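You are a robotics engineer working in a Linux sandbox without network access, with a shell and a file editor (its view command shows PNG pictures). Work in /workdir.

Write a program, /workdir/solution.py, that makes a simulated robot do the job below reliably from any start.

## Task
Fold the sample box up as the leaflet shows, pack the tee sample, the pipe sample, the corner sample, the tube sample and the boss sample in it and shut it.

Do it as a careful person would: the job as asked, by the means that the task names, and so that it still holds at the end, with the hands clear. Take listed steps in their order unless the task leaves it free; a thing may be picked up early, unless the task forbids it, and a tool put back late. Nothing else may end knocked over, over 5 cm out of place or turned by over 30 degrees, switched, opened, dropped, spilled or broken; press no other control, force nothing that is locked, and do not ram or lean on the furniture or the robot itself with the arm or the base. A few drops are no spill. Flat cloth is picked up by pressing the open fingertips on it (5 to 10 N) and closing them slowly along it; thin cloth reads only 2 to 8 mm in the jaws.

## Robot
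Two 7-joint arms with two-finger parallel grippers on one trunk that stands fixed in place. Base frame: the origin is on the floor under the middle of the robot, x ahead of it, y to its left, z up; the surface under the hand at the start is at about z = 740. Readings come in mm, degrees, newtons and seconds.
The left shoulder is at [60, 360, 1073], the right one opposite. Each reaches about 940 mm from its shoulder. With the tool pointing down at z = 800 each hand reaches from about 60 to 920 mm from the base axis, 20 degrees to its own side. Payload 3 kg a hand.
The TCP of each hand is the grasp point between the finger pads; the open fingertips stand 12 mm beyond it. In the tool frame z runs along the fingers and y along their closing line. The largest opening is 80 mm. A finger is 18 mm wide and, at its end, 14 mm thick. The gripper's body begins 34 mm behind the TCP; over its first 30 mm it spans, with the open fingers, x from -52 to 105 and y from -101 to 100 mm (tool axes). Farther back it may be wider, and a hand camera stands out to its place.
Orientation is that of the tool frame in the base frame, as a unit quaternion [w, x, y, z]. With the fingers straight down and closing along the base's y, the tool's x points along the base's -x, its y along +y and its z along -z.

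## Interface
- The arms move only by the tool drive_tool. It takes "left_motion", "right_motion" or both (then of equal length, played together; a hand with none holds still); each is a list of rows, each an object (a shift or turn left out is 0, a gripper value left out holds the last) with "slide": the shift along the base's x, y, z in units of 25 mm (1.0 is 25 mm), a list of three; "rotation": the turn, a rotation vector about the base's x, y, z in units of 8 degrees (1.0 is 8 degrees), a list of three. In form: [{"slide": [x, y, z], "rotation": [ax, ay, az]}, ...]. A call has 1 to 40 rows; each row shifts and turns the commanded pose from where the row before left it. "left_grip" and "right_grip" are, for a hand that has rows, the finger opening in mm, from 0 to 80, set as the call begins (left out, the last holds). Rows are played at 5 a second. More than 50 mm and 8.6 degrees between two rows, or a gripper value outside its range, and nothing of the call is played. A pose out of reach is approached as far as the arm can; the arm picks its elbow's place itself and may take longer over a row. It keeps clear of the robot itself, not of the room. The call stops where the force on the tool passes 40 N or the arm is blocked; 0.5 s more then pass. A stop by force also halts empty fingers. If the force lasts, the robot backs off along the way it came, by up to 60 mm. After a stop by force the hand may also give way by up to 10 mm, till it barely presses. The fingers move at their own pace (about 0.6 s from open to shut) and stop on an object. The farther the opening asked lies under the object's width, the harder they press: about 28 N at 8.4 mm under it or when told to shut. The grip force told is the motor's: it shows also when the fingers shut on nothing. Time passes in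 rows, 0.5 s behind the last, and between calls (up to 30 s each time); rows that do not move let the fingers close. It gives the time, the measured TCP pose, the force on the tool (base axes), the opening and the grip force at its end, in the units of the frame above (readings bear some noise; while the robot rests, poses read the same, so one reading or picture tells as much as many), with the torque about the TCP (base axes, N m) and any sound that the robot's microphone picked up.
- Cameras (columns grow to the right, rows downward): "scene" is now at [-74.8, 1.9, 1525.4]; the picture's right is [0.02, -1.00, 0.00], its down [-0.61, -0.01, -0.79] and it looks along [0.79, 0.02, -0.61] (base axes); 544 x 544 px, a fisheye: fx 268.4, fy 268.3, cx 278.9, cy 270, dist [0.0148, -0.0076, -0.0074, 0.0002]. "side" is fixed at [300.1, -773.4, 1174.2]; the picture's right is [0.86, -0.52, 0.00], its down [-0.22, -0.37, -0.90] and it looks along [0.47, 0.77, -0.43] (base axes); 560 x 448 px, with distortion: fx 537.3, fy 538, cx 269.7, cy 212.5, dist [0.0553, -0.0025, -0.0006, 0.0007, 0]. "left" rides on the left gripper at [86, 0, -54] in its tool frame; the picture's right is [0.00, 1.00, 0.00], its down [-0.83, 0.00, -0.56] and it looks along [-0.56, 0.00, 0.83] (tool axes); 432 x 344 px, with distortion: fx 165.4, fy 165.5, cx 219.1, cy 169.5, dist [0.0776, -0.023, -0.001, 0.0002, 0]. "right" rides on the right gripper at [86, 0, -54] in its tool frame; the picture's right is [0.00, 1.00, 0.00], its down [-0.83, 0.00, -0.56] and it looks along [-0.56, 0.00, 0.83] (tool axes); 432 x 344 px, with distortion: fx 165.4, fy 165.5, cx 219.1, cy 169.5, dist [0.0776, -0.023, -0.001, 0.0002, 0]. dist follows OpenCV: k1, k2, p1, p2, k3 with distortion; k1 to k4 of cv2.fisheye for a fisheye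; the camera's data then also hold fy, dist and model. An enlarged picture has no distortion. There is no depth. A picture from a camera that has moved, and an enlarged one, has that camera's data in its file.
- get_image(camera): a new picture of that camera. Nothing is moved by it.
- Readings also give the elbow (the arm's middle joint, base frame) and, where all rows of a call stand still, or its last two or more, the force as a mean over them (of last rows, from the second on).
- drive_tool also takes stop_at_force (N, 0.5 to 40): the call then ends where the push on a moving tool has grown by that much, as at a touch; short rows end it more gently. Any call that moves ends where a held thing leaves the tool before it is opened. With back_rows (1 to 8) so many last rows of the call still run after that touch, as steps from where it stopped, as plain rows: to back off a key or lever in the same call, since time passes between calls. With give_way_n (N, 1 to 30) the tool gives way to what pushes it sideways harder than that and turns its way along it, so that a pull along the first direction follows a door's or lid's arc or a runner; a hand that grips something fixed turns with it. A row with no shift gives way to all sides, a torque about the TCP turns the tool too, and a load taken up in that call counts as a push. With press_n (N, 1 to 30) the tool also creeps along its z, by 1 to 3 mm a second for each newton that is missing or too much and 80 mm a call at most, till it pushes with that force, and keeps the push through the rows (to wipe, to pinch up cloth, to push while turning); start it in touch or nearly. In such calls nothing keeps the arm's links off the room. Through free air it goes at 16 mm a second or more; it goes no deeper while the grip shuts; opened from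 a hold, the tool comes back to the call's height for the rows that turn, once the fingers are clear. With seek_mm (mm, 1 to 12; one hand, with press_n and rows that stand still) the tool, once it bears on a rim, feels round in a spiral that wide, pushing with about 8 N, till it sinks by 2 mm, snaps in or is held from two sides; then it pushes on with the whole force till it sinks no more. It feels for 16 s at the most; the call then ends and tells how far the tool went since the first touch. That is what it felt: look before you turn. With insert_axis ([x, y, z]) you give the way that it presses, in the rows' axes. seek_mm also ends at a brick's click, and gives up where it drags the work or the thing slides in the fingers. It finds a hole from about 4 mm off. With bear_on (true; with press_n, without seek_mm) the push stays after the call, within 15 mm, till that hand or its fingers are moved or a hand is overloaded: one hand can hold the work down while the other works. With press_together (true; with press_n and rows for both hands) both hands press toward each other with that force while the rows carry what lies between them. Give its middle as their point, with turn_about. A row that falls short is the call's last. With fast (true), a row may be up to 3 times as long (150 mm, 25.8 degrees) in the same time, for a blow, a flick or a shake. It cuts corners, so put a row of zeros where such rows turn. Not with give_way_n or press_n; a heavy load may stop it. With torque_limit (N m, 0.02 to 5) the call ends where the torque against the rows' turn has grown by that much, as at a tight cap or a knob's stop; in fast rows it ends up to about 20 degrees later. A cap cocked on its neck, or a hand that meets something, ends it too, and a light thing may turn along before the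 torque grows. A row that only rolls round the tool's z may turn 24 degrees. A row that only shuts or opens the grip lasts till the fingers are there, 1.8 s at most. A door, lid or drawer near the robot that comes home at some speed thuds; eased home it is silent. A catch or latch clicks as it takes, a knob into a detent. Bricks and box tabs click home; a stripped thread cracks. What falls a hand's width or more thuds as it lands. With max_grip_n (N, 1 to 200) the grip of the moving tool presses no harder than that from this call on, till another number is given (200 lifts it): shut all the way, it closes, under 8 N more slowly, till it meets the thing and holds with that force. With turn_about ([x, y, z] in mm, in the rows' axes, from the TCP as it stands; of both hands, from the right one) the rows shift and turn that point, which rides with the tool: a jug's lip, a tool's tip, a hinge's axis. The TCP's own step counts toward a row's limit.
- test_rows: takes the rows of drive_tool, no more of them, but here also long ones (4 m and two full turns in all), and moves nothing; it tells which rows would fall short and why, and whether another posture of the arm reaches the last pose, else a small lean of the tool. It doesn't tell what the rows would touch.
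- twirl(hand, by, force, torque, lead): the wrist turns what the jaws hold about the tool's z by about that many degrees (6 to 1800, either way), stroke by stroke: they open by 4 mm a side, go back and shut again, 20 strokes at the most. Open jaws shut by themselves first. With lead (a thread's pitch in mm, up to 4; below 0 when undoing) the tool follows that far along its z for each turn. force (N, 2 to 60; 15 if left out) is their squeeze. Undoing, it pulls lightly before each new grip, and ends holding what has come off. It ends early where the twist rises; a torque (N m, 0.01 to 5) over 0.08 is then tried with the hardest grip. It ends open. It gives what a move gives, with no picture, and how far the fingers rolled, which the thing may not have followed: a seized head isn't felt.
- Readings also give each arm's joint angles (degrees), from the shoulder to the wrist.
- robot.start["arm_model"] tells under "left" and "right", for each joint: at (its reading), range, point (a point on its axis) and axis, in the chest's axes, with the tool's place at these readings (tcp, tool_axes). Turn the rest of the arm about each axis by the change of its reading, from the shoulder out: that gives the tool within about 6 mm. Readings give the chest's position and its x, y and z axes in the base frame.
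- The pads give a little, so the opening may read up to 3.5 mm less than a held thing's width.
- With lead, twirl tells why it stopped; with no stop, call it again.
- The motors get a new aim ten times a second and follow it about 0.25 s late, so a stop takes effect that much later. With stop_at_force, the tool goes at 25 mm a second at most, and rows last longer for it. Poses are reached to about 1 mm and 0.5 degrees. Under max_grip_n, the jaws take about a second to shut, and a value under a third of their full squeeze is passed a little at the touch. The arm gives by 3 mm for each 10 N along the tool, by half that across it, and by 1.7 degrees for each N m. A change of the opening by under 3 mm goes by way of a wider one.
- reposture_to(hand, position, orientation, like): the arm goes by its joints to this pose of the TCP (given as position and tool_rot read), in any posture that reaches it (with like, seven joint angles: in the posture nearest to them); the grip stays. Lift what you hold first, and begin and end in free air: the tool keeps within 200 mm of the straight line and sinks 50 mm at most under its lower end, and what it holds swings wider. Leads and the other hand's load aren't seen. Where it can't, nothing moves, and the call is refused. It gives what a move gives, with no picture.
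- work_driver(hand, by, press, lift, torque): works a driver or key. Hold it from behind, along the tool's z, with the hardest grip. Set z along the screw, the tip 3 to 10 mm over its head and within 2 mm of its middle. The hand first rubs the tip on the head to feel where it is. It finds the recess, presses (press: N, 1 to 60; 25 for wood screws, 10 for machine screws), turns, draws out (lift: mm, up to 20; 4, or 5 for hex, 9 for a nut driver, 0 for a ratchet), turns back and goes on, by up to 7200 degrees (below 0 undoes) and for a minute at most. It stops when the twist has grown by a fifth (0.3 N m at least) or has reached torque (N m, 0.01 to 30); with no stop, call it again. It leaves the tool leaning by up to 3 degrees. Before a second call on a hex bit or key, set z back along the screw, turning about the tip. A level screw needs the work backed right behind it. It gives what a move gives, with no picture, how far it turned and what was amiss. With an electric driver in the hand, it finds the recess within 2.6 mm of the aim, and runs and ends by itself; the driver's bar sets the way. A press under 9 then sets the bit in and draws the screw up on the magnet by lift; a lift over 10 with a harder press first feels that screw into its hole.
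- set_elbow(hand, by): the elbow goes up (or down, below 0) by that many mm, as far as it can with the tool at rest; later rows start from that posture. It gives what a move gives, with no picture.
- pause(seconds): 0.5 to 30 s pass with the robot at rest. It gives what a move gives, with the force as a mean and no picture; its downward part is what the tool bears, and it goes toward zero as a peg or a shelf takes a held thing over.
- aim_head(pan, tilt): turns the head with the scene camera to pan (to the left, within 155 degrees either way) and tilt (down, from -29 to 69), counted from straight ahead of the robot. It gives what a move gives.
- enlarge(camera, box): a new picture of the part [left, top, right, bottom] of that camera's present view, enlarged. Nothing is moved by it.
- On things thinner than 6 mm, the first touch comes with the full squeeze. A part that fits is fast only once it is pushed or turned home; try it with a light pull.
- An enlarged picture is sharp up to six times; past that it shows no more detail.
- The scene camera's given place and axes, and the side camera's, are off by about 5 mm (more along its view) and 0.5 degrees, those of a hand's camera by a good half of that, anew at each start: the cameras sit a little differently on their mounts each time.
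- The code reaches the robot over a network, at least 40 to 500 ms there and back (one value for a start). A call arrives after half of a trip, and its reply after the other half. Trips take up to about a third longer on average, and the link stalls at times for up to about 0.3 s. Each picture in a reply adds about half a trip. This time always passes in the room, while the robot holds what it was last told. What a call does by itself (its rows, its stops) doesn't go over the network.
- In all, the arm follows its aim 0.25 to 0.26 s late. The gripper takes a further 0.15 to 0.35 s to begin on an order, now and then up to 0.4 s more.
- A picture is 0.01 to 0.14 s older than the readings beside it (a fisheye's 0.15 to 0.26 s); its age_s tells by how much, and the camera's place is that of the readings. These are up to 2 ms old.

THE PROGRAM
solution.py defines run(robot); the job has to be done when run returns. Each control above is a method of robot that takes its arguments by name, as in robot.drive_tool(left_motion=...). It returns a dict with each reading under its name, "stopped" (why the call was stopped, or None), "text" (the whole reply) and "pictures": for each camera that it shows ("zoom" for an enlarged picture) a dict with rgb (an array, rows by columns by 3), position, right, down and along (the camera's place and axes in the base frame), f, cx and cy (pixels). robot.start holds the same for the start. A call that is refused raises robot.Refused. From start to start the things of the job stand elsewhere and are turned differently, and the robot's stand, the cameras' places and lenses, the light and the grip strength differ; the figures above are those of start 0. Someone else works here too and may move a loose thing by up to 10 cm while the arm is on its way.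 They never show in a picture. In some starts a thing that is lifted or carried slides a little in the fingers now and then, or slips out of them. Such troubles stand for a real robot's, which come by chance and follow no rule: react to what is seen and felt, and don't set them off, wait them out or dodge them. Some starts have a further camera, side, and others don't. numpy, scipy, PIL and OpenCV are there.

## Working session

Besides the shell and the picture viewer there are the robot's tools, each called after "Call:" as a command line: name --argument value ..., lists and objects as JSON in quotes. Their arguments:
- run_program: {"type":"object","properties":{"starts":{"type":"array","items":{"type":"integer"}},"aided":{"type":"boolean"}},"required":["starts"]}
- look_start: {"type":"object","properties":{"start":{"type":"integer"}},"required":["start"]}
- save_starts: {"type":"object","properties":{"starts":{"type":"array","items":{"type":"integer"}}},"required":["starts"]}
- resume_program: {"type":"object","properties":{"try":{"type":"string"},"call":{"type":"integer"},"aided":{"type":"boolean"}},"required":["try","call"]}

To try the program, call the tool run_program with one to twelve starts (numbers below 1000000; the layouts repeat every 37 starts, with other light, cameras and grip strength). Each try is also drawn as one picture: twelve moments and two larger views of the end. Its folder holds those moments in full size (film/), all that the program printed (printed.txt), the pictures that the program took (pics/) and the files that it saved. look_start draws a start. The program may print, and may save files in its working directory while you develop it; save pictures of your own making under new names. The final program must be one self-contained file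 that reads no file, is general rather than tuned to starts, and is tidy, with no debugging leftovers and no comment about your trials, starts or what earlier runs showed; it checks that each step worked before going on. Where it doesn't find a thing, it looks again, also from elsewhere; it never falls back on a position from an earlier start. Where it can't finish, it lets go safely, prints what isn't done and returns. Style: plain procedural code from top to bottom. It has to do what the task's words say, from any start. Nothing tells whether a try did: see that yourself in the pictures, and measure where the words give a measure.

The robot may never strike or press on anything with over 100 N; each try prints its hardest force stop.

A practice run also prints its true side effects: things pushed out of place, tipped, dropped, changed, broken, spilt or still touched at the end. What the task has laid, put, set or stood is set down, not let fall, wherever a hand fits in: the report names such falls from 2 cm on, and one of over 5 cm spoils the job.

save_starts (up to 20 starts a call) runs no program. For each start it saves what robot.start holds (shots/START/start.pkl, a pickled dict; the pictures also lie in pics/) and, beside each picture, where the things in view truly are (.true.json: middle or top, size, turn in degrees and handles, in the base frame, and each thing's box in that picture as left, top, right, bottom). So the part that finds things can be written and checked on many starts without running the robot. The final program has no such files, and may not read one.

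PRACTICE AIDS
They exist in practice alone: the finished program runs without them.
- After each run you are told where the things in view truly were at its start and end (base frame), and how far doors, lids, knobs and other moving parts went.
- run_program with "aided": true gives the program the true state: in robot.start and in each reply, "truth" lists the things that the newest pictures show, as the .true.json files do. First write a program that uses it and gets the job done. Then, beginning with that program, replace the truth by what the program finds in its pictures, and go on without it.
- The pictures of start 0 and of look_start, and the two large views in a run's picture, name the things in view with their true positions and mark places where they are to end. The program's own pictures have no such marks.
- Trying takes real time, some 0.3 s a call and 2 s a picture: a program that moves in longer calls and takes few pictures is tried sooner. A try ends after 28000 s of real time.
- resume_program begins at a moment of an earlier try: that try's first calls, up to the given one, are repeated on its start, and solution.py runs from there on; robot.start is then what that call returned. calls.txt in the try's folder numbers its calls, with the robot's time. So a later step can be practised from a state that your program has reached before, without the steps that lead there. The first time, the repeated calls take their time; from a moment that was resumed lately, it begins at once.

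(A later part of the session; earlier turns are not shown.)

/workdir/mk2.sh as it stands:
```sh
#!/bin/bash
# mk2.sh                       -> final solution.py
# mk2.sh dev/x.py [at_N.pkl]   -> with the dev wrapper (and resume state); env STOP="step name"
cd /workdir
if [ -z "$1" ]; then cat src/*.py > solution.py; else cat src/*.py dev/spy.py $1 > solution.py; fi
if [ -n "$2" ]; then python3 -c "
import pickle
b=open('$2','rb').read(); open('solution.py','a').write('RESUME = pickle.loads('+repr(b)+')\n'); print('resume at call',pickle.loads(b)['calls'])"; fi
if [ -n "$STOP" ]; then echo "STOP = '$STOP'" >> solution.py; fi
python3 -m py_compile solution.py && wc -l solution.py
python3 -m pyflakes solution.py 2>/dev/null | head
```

Call:
run_program --starts '[13,1]' --aided true

```text
start 13: the program ran to its end; ended at 187 s after 112 calls; force stops 0; side effects: none; picture: runs/070_start13/film.png
truly, at the start (base frame, mm): sample box middle [682.0, -104.0, 741.0], turned 173.0 degrees; tee sample middle [880.0, 72.0, 755.0], turned -157.0 degrees; sample box inside top [682.0, -105.0, 743.0], turned 173.0 degrees; pipe sample middle [562.0, 97.0, 755.0], turned -139.0 degrees; corner sample middle [676.0, 116.0, 755.0], turned -156.0 degrees; tube sample middle [753.0, 271.0, 755.0], turned 127.0 degrees; boss sample middle [873.0, 242.0, 754.0], turned 118.0 degrees; sample box right side middle [566.0, -89.0, 741.0], turned to 0.0 degrees (shut 90.0, open 0.0); sample box back wall middle [669.0, -210.0, 741.0], turned to -0.0 degrees (shut 90.0, open 0.0); sample box right back ear middle [553.0, -195.0, 741.0], turned to 0.0 degrees (shut 90.0, open 0.0); sample box front wall middle [696.0, 3.0, 741.0], turned to -0.0 degrees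 (shut 90.0, open 0.0); sample box right front ear middle [580.0, 17.0, 741.0], turned to -0.0 degrees (shut 90.0, open 0.0); sample box left side middle [799.0, -118.0, 741.0], turned to 0.0 degrees (shut 90.0, open 0.0); sample box wall top middle [699.0, 31.0, 741.0], turned to -0.0 degrees (shut 90.0, open 0.0); sample box left back ear middle [785.0, -224.0, 741.0], turned to 0.0 degrees (shut 90.0, open 0.0); sample box lid middle [657.0, -311.0, 741.0], turned to 0.0 degrees (shut 90.0, open 0.0)
truly, at the end (base frame, mm): sample box middle [682.0, -104.0, 741.0], turned 173.0 degrees; tee sample middle [798.0, 397.0, 755.0], turned -163.0 degrees; sample box inside top [682.0, -105.0, 743.0], turned 173.0 degrees; pipe sample middle [548.0, 353.0, 755.0], turned -143.0 degrees; corner sample middle [552.0, 275.0, 755.0], turned -90.0 degrees; tube sample middle [753.0, 271.0, 755.0], turned 127.0 degrees; boss sample middle [641.0, 275.0, 754.0], turned 118.0 degrees; sample box inner wall middle [703.0, 60.0, 741.0], turned to -0.0 degrees (shut 90.0, open 0.0); sample box lid flap middle [645.0, -408.0, 741.0], turned to 0.0 degrees (shut 90.0, open 0.0); sample box right lid wing middle [550.0, -302.0, 741.0], turned to 0.0 degrees (shut 90.0, open 0.0); sample box wall top middle [699.0, 31.0, 741.0], turned to -0.0 degrees (shut 90.0, open 0.0); sample box right front ear middle [580.0, 17.0, 741.0], turned to -0.0 degrees (shut 90.0, open 0.0); sample box front wall middle [696.0, 3.0, 741.0], turned to -0.0 degrees (shut 90.0, open 0.0); sample box lid middle [657.0, -311.0, 741.0], turned to 0.0 degrees (shut 90.0, open 0.0)
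truly, parts that move: sample box right side turns from 90 (shut) to 0 (open) degrees: 0 at the start, 0 to 0 on the way, 0 at the end; sample box back wall turns from 90 (shut) to 0 (open) degrees: -0 at the start, -0 to -0 on the way, -0 at the end; sample box right back ear turns from 90 (shut) to 0 (open) degrees: 0 at the start, 0 to 0 on the way, 0 at the end; sample box front wall turns from 90 (shut) to 0 (open) degrees: -0 at the start, -0 to -0 on the way, -0 at the end; sample box right front ear turns from 90 (shut) to 0 (open) degrees: -0 at the start, -0 to -0 on the way, -0 at the end; sample box left side turns from 90 (shut) to 0 (open) degrees: 0 at the start, 0 to 0 on the way, 0 at the end; sample box wall top turns from 90 (shut) to 0 (open) degrees: -0 at the start, -0 to -0 on the way, -0 at the end; sample box left back ear turns from 90 (shut) to 0 (open) degrees: 0 at the start, 0 to 0 on the way, 0 at the end

start 1: the program ran to its end; ended at 238 s after 126 calls; force stops 0; side effects: none; picture: runs/070_start1/film.png
truly, at the start (base frame, mm): sample box middle [530.0, -255.0, 741.0], turned -150.0 degrees; tee sample middle [543.0, 31.0, 755.0], turned 95.0 degrees; sample box inside top [530.0, -257.0, 743.0], turned -150.0 degrees; pipe sample middle [542.0, 239.0, 755.0], turned -90.0 degrees; corner sample middle [421.0, 83.0, 755.0], turned 9.0 degrees; tube sample middle [744.0, -72.0, 755.0], turned -19.0 degrees; boss sample middle [622.0, 95.0, 754.0], turned 119.0 degrees; sample box back wall middle [583.0, -348.0, 741.0], turned to -0.0 degrees (shut 90.0, open 0.0); sample box right back ear middle [481.0, -406.0, 741.0], turned to 0.0 degrees (shut 90.0, open 0.0); sample box lid middle [633.0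, -437.0, 741.0], turned to 0.0 degrees (shut 90.0, open 0.0); sample box right side middle [428.0, -313.0, 741.0], turned to 0.0 degrees (shut 90.0, open 0.0); sample box right lid wing middle [542.0, -492.0, 741.0], turned to 0.0 degrees (shut 90.0, open 0.0); sample box left back ear middle [684.0, -290.0, 741.0], turned to 0.0 degrees (shut 90.0, open 0.0); sample box left lid wing middle [728.0, -387.0, 741.0], turned to 0.0 degrees (shut 90.0, open 0.0); sample box left side middle [631.0, -197.0, 741.0], turned to 0.0 degrees (shut 90.0, open 0.0); sample box lid flap middle [682.0, -521.0, 741.0], turned to 0.0 degrees (shut 90.0, open 0.0)
truly, at the end (base frame, mm): sample box middle [530.0, -255.0, 741.0], turned -150.0 degrees; tee sample middle [670.0, 89.0, 755.0], turned 90.0 degrees; sample box inside top [530.0, -257.0, 743.0], turned -150.0 degrees; pipe sample middle [756.0, 112.0, 755.0], turned -50.0 degrees; corner sample middle [671.0, 170.0, 755.0], turned 90.0 degrees; tube sample middle [721.0, 31.0, 755.0], turned -13.0 degrees; boss sample middle [670.0, -56.0, 754.0], turned 180.0 degrees; sample box right lid wing middle [542.0, -492.0, 741.0], turned to 0.0 degrees (shut 90.0, open 0.0); sample box right back ear middle [481.0, -406.0, 741.0], turned to 0.0 degrees (shut 90.0, open 0.0); sample box left front ear middle [578.0, -104.0, 741.0], turned to -0.0 degrees (shut 90.0, open 0.0); sample box right side middle [428.0, -313.0, 741.0], turned to 0.0 degrees (shut 90.0, open 0.0); sample box lid middle [633.0, -437.0, 741.0], turned to 0.0 degrees (shut 90.0, open 0.0); sample box left side middle [631.0, -197.0, 741.0], turned to 0.0 degrees (shut 90.0, open 0.0); sample box back wall middle [583.0, -348.0, 741.0], turned to -0.0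 degrees (shut 90.0, open 0.0); sample box inner wall middle [448.0, -112.0, 741.0], turned to -0.0 degrees (shut 90.0, open 0.0); sample box wall top middle [462.0, -137.0, 741.0], turned to -0.0 degrees (shut 90.0, open 0.0)
truly, parts that move: sample box back wall turns from 90 (shut) to 0 (open) degrees: -0 at the start, -0 to -0 on the way, -0 at the end; sample box right back ear turns from 90 (shut) to 0 (open) degrees: 0 at the start, 0 to 0 on the way, 0 at the end; sample box lid turns from 90 (shut) to 0 (open) degrees: 0 at the start, 0 to 0 on the way, 0 at the end; sample box right side turns from 90 (shut) to 0 (open) degrees: 0 at the start, 0 to 0 on the way, 0 at the end; sample box right lid wing turns from 90 (shut) to 0 (open) degrees: 0 at the start, 0 to 0 on the way, 0 at the end; sample box left back ear turns from 90 (shut) to 0 (open) degrees: 0 at the start, 0 to 0 on the way, 0 at the end; sample box left lid wing turns from 90 (shut) to 0 (open) degrees: 0 at the start, 0 to 0 on the way, 0 at the end; sample box left side turns from 90 (shut) to 0 (open) degrees: 0 at the start, 0 to 0 on the way, 0 at the end
```

```bash
cd /workdir && for s in 13 1; do cut -c1-200 runs/070_start$s/log.txt; done
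```

```text
## finding the blank call 1 t=1
   [15] box [ 684. -104.   -7.] err [ 1.6 -0.1 -0. ] 0.00 
   edge 499.5 {'scene': array([ 6.6, -1.4,  1.3,  0. ,  0. ,  0. ]), 'left': array([0., 0., 0., 0., 0., 0.]), 'right': array([ 2. ,  2.6,  1.6, -0.1, -0. , -0. ])}
## making room call 15 t=28
   [20] scan tee[868.  88.]e20 boss[864. 246.]e10 tube[750. 268.]e5 corner[674. 112.]e5 pipe[558.  96.]e5 5
   [26] inspect tee is tee err [-1.6  1.3] -0 tilt 0
making room: the left jaws read 0.0 mm
   [36] scan tee[854. 156.]e8 boss[864. 246.]e10 tube[750. 268.]e5 corner[674. 110.]e6 pipe[556.  92.]e8 5
   [39] inspect boss is boss err [-1.7  0.7] -0 tilt 0
   [54] scan tee[854. 156.]e8 tube[750. 270.]e4 corner[674. 110.]e6 boss[638. 278.]e5 pipe[556.  92.]e8 5
   [57] inspect corner is corner err [0.1 0.6] -0 tilt 0
   [72] scan tee[854. 156.]e8 tube[750. 270.]e4 boss[638. 278.]e5 pipe[558.  88.]e10 corner[550. 278.]e4 5
   [75] inspect pipe is pipe err [-0.5  2.2] -0 tilt 0
   [90] scan tee[854. 156.]e8 tube[750. 270.]e4 boss[638. 278.]e5 corner[550. 278.]e4 pipe[552. 354.]e4 5
   [93] inspect tee is tee err [-0.9  0.7] -0 tilt 0
   [108] scan tee[790. 394.]e9 tube[750. 270.]e4 boss[638. 278.]e5 corner[550. 276.]e3 pipe[552. 354.]e4 5
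## folding the first side up call 108 t=184
Not done: dev stop, and the steps after it.
t=187
## finding the blank call 1 t=1
   [15] box [ 530. -256.   30.] err [-0.  -0.7 -0.3] 0.00 
   edge 351.5 {'scene': array([13.7,  2.2, -2. ,  0. ,  0. ,  0. ]), 'left': array([0., 0., 0., 0., 0., 0.]), 'right': array([ 2.2,  0.9, -0.9,  0. ,  0.4, -0.1])}
## making room call 15 t=32
   [22] scan tube[744. -76.]e4 boss[618. 104.]e10 tee[544.  34.]e3 pipe[542. 240.]e1 corner[422.  94.]e11 5
   [25] inspect tube is tube err [-2.3  1.3] 1 tilt 0
   [42] scan tube[722.  28.]e3 boss[618. 104.]e10 tee[544.  34.]e3 pipe[538. 238.]e5 corner[422.  94.]e11 5
   [45] inspect boss is boss err [-1.8  1.2] 0 tilt 0
   [62] scan tube[722.  28.]e3 boss[666. -50.]e8 tee[542.  34.]e3 pipe[540. 238.]e3 corner[424.  96.]e13 5
   [65] inspect tee is tee err [-1.7  1.2] -0 tilt 0
   [82] scan tube[722.  28.]e3 boss[666. -50.]e8 tee[666. 100.]e12 pipe[540. 240.]e3 corner[422.  94.]e11 5
   [85] inspect pipe is pipe err [-2.6 -2.1] -0 tilt 0
   [102] scan tube[724.  26.]e6 pipe[752. 108.]e6 boss[666. -50.]e8 tee[666. 100.]e12 corner[422.  94.]e11 5
   [105] inspect corner is corner err [-2.8  0.3] -1 tilt 0
   [122] scan tube[722.  28.]e3 pipe[752. 112.]e4 boss[666. -50.]e8 tee[666. 100.]e12 corner[666. 178.]e10 5
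## folding the first side up call 122 t=233
Not done: dev stop, and the steps after it.
t=237
```

```bash
cd /workdir && cat src/10_model.py && cat src/60_fold.py
```

```text
"""Fold the sample box up, pack the five samples in it and shut it.

Box frame: origin on the bench under the middle of the box's base, y toward the front wall, z up.
The box is worked with its y along the robot's y, so that its -x side is the near one.
A hand pose is [x, y, z of the fingertips, heading of the tool's x, lean toward x, lean toward y].
"""
from types import SimpleNamespace

import cv2
import numpy as np
from scipy.ndimage import binary_fill_holes, gaussian_filter1d, map_coordinates
from scipy.spatial.transform import Rotation

BENCH = 740.0
CARD = 3.0
SIDE = {'left': 1, 'right': -1}
SHOULDER = {hand: np.array([60.0, 360.0 * sign]) for hand, sign in SIDE.items()}
REACH, STRETCH = 765.0, 885.0  # from a shoulder, with the fingers straight down and leaning
FOLD_Y, PACK_Y = -110.0, 20.0  # where the box stands while it is folded, and while it is packed and shut
SIDE_UP, WING_UP = 80, 85  # degrees at which these must come to rest
# kind: (opening for it, least and most that the jaws then read, the fingers' place in the box, the room they need)
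SAMPLES = {
    'tube': (52, 25, 34, (-32, -30), (32, 24)),
    'pipe': (62, 36, 45, (30, -30), (38, 22)),
    'boss': (40, 13, 21, (-5, 30), (21, 21)),
    'tee': (30, 2, 8, (-52, 30), (20, 23)),
    'corner': (30, 2, 8, (50, 30), (17, 23)),
}
S = SimpleNamespace()  # what is known of the robot and the scene


class Trouble(Exception):
    """A step did not go as planned."""


def sin(a):
    return np.sin(np.radians(a))


def cos(a):
    return np.cos(np.radians(a))


def turn(v, a):
    return np.array([cos(a) * v[0] - sin(a) * v[1], sin(a) * v[0] + cos(a) * v[1]])


def wrap(a, middle=0.0, period=360.0):
    return middle + (a - middle + period / 2) % period - period / 2


# ---------------------------------------------------------------- the blank

def both_halves(half):
    return half + [(-x, y) for x, y in half[::-1]]


# name: (the panel it hangs on, a point of its crease, the way it points when flat, its outline)
PANELS = {
    'base': (None, (0, 0), (0, 1), both_halves([(91.5, 81.5), (91.5, -81.5)])),
    'front': ('base', (0, 81.5), (0, 1), both_halves([(93, 81.5), (93, 132.6)])),
    'rim': ('front', (0, 132.6), (0, 1), both_halves([(89, 132.6), (89, 139.3)])),
    'inner': ('rim', (0, 139.3), (0, 1), both_halves([(89, 139.3), (86, 188.5), (67, 188.5), (66, 191.5),
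                                                      (35, 191.5), (34, 188.5)])),
    'back': ('base', (0, -81.5), (0, -1), both_halves([(91.5, -81.5), (91.5, -132.6)])),
    'lid': ('back', (0, -132.6), (0, -1), both_halves([(86.8, -132.6), (86.8, -285.6)])),
    'flap': ('lid', (0, -285.6), (0, -1), both_halves([(82, -285.6), (70, -328.5)])),
}
for sign, name in ((-1, 'near'), (1, 'far')):
    for part, parent, crease, way, outline in (
            ('side', 'base', (91.5, 0), (1, 0), [(91.5, -78.2), (143, -78.2), (143, 78.2), (91.5, 78.2)]),
            ('front ear', name + ' side', (0, 78.2), (0, 1),
             [(94.5, 78.2), (141, 78.2), (141, 117), (131, 138.5), (94.5, 138.5)]),
            ('back ear', name + ' side', (0, -78.2), (0, -1),
             [(94.5, -78.2), (141, -78.2), (141, -117), (131, -137), (94.5, -137)]),
            ('wing', 'lid', (86.8, 0), (1, 0), [(86.8, -139), (95, -140.5), (104, -146), (113, -156), (130, -186),
                                                (130, -263), (86.8, -278)])):
        PANELS[f'{name} {part}'] = (parent, (sign * crease[0], crease[1]), (sign * way[0], way[1]),
                                    [(sign * x, y) for x, y in outline])


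def edge_points(outline):
    corners = np.array(outline, float)
    runs = [np.linspace(a, b, int(np.linalg.norm(b - a) / 4) + 1, endpoint=False)
            for a, b in zip(corners, np.roll(corners, -1, axis=0))]
    ring = np.concatenate(runs)
    return np.array([np.column_stack([ring, np.full(len(ring), z)]) for z in (0, CARD)])


RINGS = {name: edge_points(panel[3]) for name, panel in PANELS.items()}


def shape(pose, folds):
    """For each panel, points round both of its faces, in the base frame."""
    frames = {None: (Rotation.from_euler('z', pose[2], degrees=True).as_matrix(), np.array([*pose[:2], BENCH]))}
    for name, (parent, crease, way, _) in PANELS.items():
        axes, origin = frames[parent]
        pivot = np.array([*crease, CARD / 2])
        fold = Rotation.from_rotvec(np.array([way[1], -way[0], 0]) * folds.get(name, 0), degrees=True).as_matrix()
        frames[name] = axes @ fold, origin + axes @ (pivot - fold @ pivot)
    return [RINGS[name] @ frames[name][0].T + frames[name][1] for name in PANELS]


# ---------------------------------------------------------------- folding

def pushing(angle, length, depth, lean, half=9.0, lead=1.5):
    """Where fingertips stand (outward and up from a crease) to hold a panel at an angle.

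    They lean outward, reach depth past the panel's edge and are 2 * half thick; lead is their give.
    """
    along, behind = np.array([cos(angle), sin(angle)]), np.array([sin(angle), -cos(angle)])
    shaft, face = np.array([sin(lean), cos(lean)]), np.array([-cos(lean), sin(lean)])
    if angle + lean < 90:
        return length * along + 1.5 * behind - depth * shaft - (half - lead) * face
    corner = (length - depth + np.interp(angle + lean, [165, 195], [0, 14])) * along + (1.5 - lead) * behind
    return corner - half * face + behind * max(0, 2 * half * (behind @ face))


def fold_over(hand, crease, way, length, heading, last, aside=0.0, holder=None, dwell=25, slide=0.0):
    """Folds a panel that points the given way to its last angle, far enough for the card's spring.

    With a holder still to press, the panel hangs over the bench's edge; else it is lifted a little already.
    Fingers that slide toward the crease at the end press the card down rather than drag it along.
    """
    out, across = turn((1, 0), way), turn((0, 1), way)
    first, depth = (0, 22) if holder else (20, 7)

    def pose(u, z, lean):
        return at(*(crease + u * out), 1.5 + z, heading, *(lean * out + aside * across))

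    def holding(angle, lead=1.5, back=0.0):
        lean = np.interp(angle, [70, 140], [18, 32])
        reach = np.interp(angle, ([0, 30] if holder else [30, 60]) + [125, 150], [depth, 11, 11, 11 + slide])
        u, z = pushing(angle, length, reach, lean, lead=lead)
        return pose(u + back, z, lean)

    go(hand, above(holding(first, 0, 10), 45), holding(first, 0, 10), grip=0, hold=1)
    if holder:
        bear(holder, 26)
    go(hand, holding(first, 0), *[holding(angle) for angle in range(first + 4, 91, 5)], mm=8)
    go(hand, *[holding(angle) for angle in [*range(95, last, 5), last]], mm=14, hold=dwell)
    go(hand, *[holding(angle, 0) for angle in range(last, 89, -10)], holding(80, 0, 10), pose(40, 80, 12), mm=15)


def lift_edge(name, crease, way, length, heading, aside, last):
    """Lifts a panel off the bench with the back of the right fingers, while the left hand holds the card."""
    out, across = turn((1, 0), way), turn((0, 1), way)
    low = 7 * abs(sin(aside))

    def pose(u, z):
        return at(*(crease + (u + 12.5) * out), z + low, heading, *(aside * across))

    if S.folds[name] > 25:
        bear('left', 26)
        return
    go('right', pose(length + 7, 100), pose(length + 4, 3.5), grip=0, hold=1)
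    for _ in range(3):
        go('right', pose(length + 4, 3.5), hold=8, press_n=4, may_stop=True)
        if not S.reply['stopped']:
            break
    z = measured('right')[2] - BENCH - low
    S.aim['right'] = pose(length + 4, z)
    bear('left', 26)
    go('right', pose(length - 4, z), mm=1, hold=1, press_n=4)
    S.aim['right'] = pose(length - 4, -2)
    bite = 4 + np.clip((10 - turn(force('right'), -S.frame[2]) @ out) / 2.2, 0, 4)
    arc = [pose(length * cos(a) + 1.5 * sin(a) - np.interp(a, [16, 44], [bite, 3]), length * sin(a) - 1)
           for a in (6, 13, 20, 26, 32, 38, 44, 50, 55) if a <= last]
    go('right', pose(length - bite, -2), pose(length - bite, -2), *arc, mm=10)
    go('right', pose(length + 6, 45), pose(length + 8, 70), hold=1)
    S.aim['right'] = measured('right')


def drag_to_edge():
    """Draws the flat blank toward the robot till its near side hangs over the bench's edge."""
    for _ in range(6):
        yaw = wrap(S.box[2], 0, 180)
        dx = S.edge + 111 * cos(yaw) - 14 * abs(sin(yaw)) - S.box[0]
        if dx > -7:
            return
        dy = np.clip(-200 - S.box[1], 0, -dx)
        hover('right', 0, -10, 180 - S.box[2], 0, 0)
        bear('right', 12)
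        start = S.aim['right']
        go('right', start + [1.08 * dx, 1.08 * dy, 0, 0, 0, 0], mm=4, press_n=12, may_stop=True)
        S.box = S.box + [*(S.aim['right'] - start)[:2] * 0.9, 0]
        rise('right', 60)
        locate()
    raise Trouble('the blank does not slide')


def carry_box(hand, grasp, goal, lift):
    start, path = S.box, []
    for share in np.linspace(0, 1, 12)[1:]:
        S.frame = start + (goal - start) * share
        path.append(at(*grasp) + [0, 0, lift * (share < 1), 0, 0, 0])
    try:
        go(hand, *path, mm=15, deg=4, hold=2)
    finally:
        yaw = measured(hand)[3] - grasp[3]
        S.box = S.frame = np.array([*(measured(hand)[:2] - turn(grasp[:2], yaw)), wrap(yaw)])
    release(hand, 30)
    rise(hand)


def settle(y):
    """Puts the box square to the bench's edge, at this y, holding it by a standing wall."""
    for _ in range(5):
        swing = wrap(-S.box[2], 60)
        goal = np.array([S.edge + 100, y, S.box[2] + swing])
        if np.all(np.abs(goal - S.box) < [7, 15, 3]):
            return
        if abs(swing) > 115:
            goal = np.array([np.clip(500, S.edge + 110, S.edge + 145), y, S.box[2] + swing / 2])
        if S.folds.get('inner', 0) > 80 and np.hypot(*(at(0, 78, 0, 0)[:2] - SHOULDER['left'])) < 750:
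            park('right')
            grasp = (0, 78.5, 22, 180)
            travel('left', at(*grasp), grip=30)
            pinch('left', at(*grasp), 6, 13)
            carry_box('left', grasp, goal, 1)
        else:
            sign = -1 if S.folds.get('near side', 0) > 60 else 1
            midway = (S.box[2] + goal[2]) / 2
            grasp = (sign * 93.5, -55, 32, wrap(90 + midway, 245, 180) - midway)
            travel('right', at(*grasp), grip=50, mm=30)
            pinch('right', at(*grasp), 1.2, 5)
            carry_box('right', grasp, goal, 8 if abs(swing) > 60 else 1)
        locate()
    raise Trouble('the box does not come to its place')


def hook_side():
    """Folds up the side that hangs over the bench's edge."""
    S.frame = np.array([*S.box[:2], wrap(S.box[2], 0, 180)])
    hover('right', 38, -25, min(360, 380 - S.frame[2]), 9, -12)
    travel('left', at(-160, 120, 120, 180, -12, 8))
    fold_over('left', np.array([-91.5, 5]), 180, 51.5, 180, 154, -8, holder='right', slide=14)


def first_side():
    drag_to_edge()
    hook_side()


def second_side():
    settle(FOLD_Y)
    if S.folds['near side'] < SIDE_UP:
        hook_side()
        return
    travel('right', at(170, -60, 120, 270))
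    hover('left', -38, 30, 180, -9, 12)
    lift_edge('far side', np.array([91.5, 10]), 0, 51.5, 270, -14, 55)
    fold_over('right', np.array([91.5, -5]), 0, 51.5, 180, 151, -8, slide=14)


def twist_ear(hand, name):
    """Pinches an ear and turns it in, past square, so that it springs back to square."""
    side, end = (1 if 'far' in name else -1), (1 if 'front' in name else -1)

    def pose(angle):
        way = 90 * end + side * end * angle
        return at(*(np.array([92 * side, 78.2 * end]) + turn((49, 0), way)), 34,
                  way if end > 0 else way + 270 + 90 * side)

    first = int(S.folds.get(name, 0))
    travel(hand, pose(first), grip=50, mm=30)
    pinch(hand, pose(first), 1.2, 5)
    go(hand, *[pose(angle) for angle in [*range(first + 5, 155, 5), 155]], hold=25)
    if width(hand) < 1.2:
        raise Trouble('the ear slipped')
    go(hand, *[pose(angle) for angle in [*range(145, 92, -10), 92]])
    release(hand, 30)
    S.folds[name] = 90
    rise(hand)


def ears(end):
    settle(FOLD_Y)
    worker, holder = ('right', 'left') if end == 'back' else ('left', 'right')
    if end == 'back':
        hover(holder, 0, 170, 90, 0, 8)
    else:
        hover(holder, 0, -180, 270, 0, -15)
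    bear(holder, 20)
    for name in (f'far {end} ear', f'near {end} ear'):
        if S.folds.get(name, 0) < 60:
            twist_ear(worker, name)
    rise(holder, 120)


def tipping(tilt, down=0.0):
    """Where the right hand holds the far side with the tray tipped back about its back crease."""
    y, z = turn((30, 33), tilt)
    return at(92, y - 81.5, z - down, 270, 0, -24 - tilt)


def raise_front():
    """The right hand tips the tray, so that a left finger gets under the front wall's end and raises it."""
    def raising(angle, tilt=0.0, lead=1.5, x=50.0):
        y, z = turn((163, 1.5), tilt)
        u, up = pushing(angle, 110, 14, 20, 12.5, lead)
        return at(x, y - 81.5 + u, z + up, 180, 0, 20)

    go('right', tipping(10), mm=4, deg=2, hold=1)
    travel('left', raising(10, 10, -18), grip=0, hold=1)
    go('left', *[raising(angle, 10, 3) for angle in (10, 13, 16, 20, 25, 30)], mm=5)
    tilts = (8, 6, 4, 2, 0, 0)
    move({'left': [raising(45 - 1.5 * tilt, tilt, 3) for tilt in tilts],
          'right': [tipping(tilt) for tilt in tilts[:-1]] + [tipping(0, 4)]}, mm=8)
    go('left', *[raising(a, x=np.interp(a, [50, 80], [50, 0])) for a in range(50, 91, 5)], mm=10, hold=15)
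    S.folds['front'] = 50
    go('left', *[raising(angle, 0, 0, 0) for angle in range(80, 44, -10)], raising(45, 0, -15, 0), mm=15, hold=1)


def folding_down(angle, half):
    """Where the open left hand has the inner wall folded down by an angle; half is half its opening."""
    r = np.interp(angle, [0, 25, 60], [20, 23, 43])
    return at(-8, 75 - r * cos(angle) - 1.5 * sin(angle) + half, 53.5 - r * sin(angle), 180)


def roll_over(half=26.0):
    """One finger of the open left hand takes the inner wall over; the other comes to stand outside the front."""
    def standing(angle, lead=1.5):
        u, z = pushing(angle, 107, 12, 8, 12.5 + half, lead)
        return at(-8, 81.5 + u, 1.5 + z, 180, 0, 8)

    def levelling(angle):
        lean, rim = np.interp(angle, [130, 180], [8, 0]), (angle + 90) / 2
        u, z = pushing(angle, 49.2, np.interp(angle, [100, 140], [12, 23]), lean, 6.25)
        return at(-8, 81.5 + 6.7 * cos(rim) + u + (half + 6.25) * cos(lean),
                  52.6 + 6.7 * sin(rim) + z - (half + 6.25) * sin(lean), 180, 0, lean)

    go('left', standing(45, -15) + [0, 10, 0, 0, 0, 0], mm=15)
    go('left', standing(45, -15), grip=2 * half, hold=3)
    go('left', *[standing(angle) for angle in range(45, 91, 5)], mm=12)
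    go('left', *[levelling(angle) for angle in range(95, 176, 5)], mm=10)
    S.folds.update(rim=38, inner=70)
    go('left', *[folding_down(angle, half) for angle in range(5, 61, 5)], mm=5, hold=1)


def roll_again(half=16.5):
    """Takes a rolled wall that has sprung open between the fingers again."""
    y, z = turn((-half, 0), -40) + [81, 34]
    travel('left', at(-8, y + 46, z, 180, 0, 40), grip=2 * half, mm=20)
    go('left', at(-8, y, z, 180, 0, 40), *[folding_down(angle, half) for angle in (45, 52, 60)], mm=5, deg=4, hold=1)


def seat_tabs():
    """Squeezes the rolled wall flat and presses it down with the palm till the tabs click into their slots."""
    S.clicks = 0
    for _ in range(6):
        go('left', at(-8, 78, 19, 180), at(-8, 78, 24, 180), grip=0, mm=1.5, hold=2, may_stop=True, max_grip_n=200)
        for z in (3, -4):
            if width('left') < 12 and S.clicks < 2:
                go('left', at(-8, 78, z, 180), mm=2, hold=3, may_stop=True, max_grip_n=10)
        squeezed = width('left')
        go('left', at(-8, 78, 16, 180), grip=squeezed + 14, mm=4, hold=3, max_grip_n=200)
        if squeezed < 12 and S.clicks:
            S.folds.update(front=90, rim=79, inner=100)
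            return
    raise Trouble('the tabs did not click in')


def front_wall():
    """Raises the front wall and rolls its inner part over the ears, with the right hand holding the tray."""
    settle(FOLD_Y)
    travel('right', tipping(0) + [3, 0, 0, 0, 0, 0], grip=50, mm=30)
    pinch('right', tipping(0), 1.2, 5)
    if 'inner' in S.folds:
        go('right', tipping(0, 4), mm=2)
        roll_again()
    else:
        raise_front()
        roll_over()
    seat_tabs()
    rise('left')
    release('right', 30)
    go('right', at(92, -70, 100, 270, 0, -24))


def crease_flap():
    """Creases the lid's flap only lightly: its spring is what keeps the lid shut."""
    settle(PACK_Y)
    travel('right', at(0, -345, 110, 180))
    hover('left', 0, -172, 90, 0, 5)
    lift_edge('flap', np.array([0, -285.6]), 270, 42.9, 180, 14, 44)
    fold_over('right', np.array([0, -285.6]), 270, 42.9, 270, 100, dwell=10)


def crease_far_wing():
    settle(PACK_Y)
    travel('right', at(170, -260, 120, 270))
    hover('left', -38, -205, 180, -12, 0)
    lift_edge('far wing', np.array([86.8, -210]), 0, 43.2, 270, -14, 55)
    fold_over('right', np.array([86.8, -215]), 0, 43.2, 180, 166)


def crease_near_wing():
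    settle(PACK_Y)
    hover('right', 30, -205, 360, 12, 0)
    travel('left', at(-160, -100, 120, 180, -12, 0))
    fold_over('left', np.array([-86.8, -205]), 180, 43.2, 180, 162, holder='right')


def shut_lid():
    """Raises the back wall, lowers the lid with its wings inside and tucks the flap in."""
    def lifting(angle):
        y, z = turn((150, 22), angle)
        return at(86.8, -81.5 - y, 1.5 + z, 270, 0, angle - 10)

    def raising(angle, lead=2.0):
        lean = np.interp(angle, [20, 90], [25, 30])
        u, z = pushing(angle, 205.5, depth, lean, 12.5, lead)
        return at(0, -81.5 - u, 1.5 + z, 180, 0, -lean)

    def lowering(angle, r, opening=80.0):
        corner = turn((r, 1.5), 90 - angle) + [-81.5, 52.6]
        return at(0, *(corner - turn((opening / 2 + 12.5 * (angle < 60), 0), 30)), 180, 0, -30)

    def tucking(angle, flap, r, back=0.0):
        corner = turn((153, 0), 90 - angle) + turn((r, 1.5 + back), 90 - angle - flap) + [-81.5, 52.6]
        return at(0, *(corner + turn((9, 0), -30)), 90, 0, 30)

    flat = S.folds.get('back', 0) < 30
    depth, first = (16, 10) if flat else (34, 30)
    if flat:
        settle(PACK_Y)
        travel('right', above(lifting(0), 100), grip=44)
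        travel('left', at(0, 78.5, 22, 180), grip=30)
        pinch('left', at(0, 78.5, 22, 180), 6, 13)
        go('right', lifting(0), mm=20)
        pinch('right', lifting(0), 1.2, 5)
        S.folds['back'] = 10
        go('right', *[lifting(angle) for angle in range(5, 46, 5)], mm=15, hold=10)
        go('right', *[lifting(angle) for angle in range(40, 19, -5)], mm=15)
        release('right', 44)
        rise('right', 170)
    behind = raising(first, -8) + [*turn((0, -50), S.frame[2]), 0, 0, 0, 0]
    travel('right', behind, 160 if flat else 250, grip=0, hold=1)
    S.folds.update(back=50, lid=30)
    go('right', raising(first, -8), *[raising(angle) for angle in range(first, 91, 5)], mm=15)
    release('left', 30)
    travel('left', at(0, 260, 130, 90, 0, 30), 80)
    go('right', *[lowering(angle, 154 - depth, 0) for angle in range(5, 41, 5)], mm=20)

    # The right hand opens: one finger presses the lid, the other backs the back wall.
    go('right', lowering(40, 154 - depth), grip=80, mm=20)
    go('right', *[lowering(*place) for place in ((45, 120), (50, 100), (55, 85), (59, 80), (62, 68), (68, 68))],
       mm=10, hold=1)
    go('left', tucking(68, 45, 30, 25), grip=0)
    go('left', *[tucking(68, flap, 30) for flap in (45, 60, 70, 80, 90, 100, 108)], mm=4, hold=1)
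    stages = ((70, 108, 30), (73, 108, 27), (77, 107, 22), (80, 107, 14))
    move({'left': [tucking(*stage) for stage in stages], 'right': [lowering(stage[0], 68) for stage in stages]},
         mm=3, hold=1)
    go('left', tucking(*stages[-1], 20), at(0, 260, 130, 90, 0, 30), mm=20)
    go('right', *[lowering(angle, 68) for angle in (85, 90.5)], mm=2, hold=10)
    go('right', S.aim['right'] + [0, -4, 12, 0, 0, 0], mm=3)
    rise('right', 200)
```

```bash
cd /workdir && ./mk2.sh && awk 'length>120' solution.py && grep -n "truth\|open(\|pickle" solution.py; python3 mock.py 2 | tail -5; cp solution.py old/solution_071.py
```

```text
1185 solution.py
The box is folded, packed and shut.
mock time 20
```

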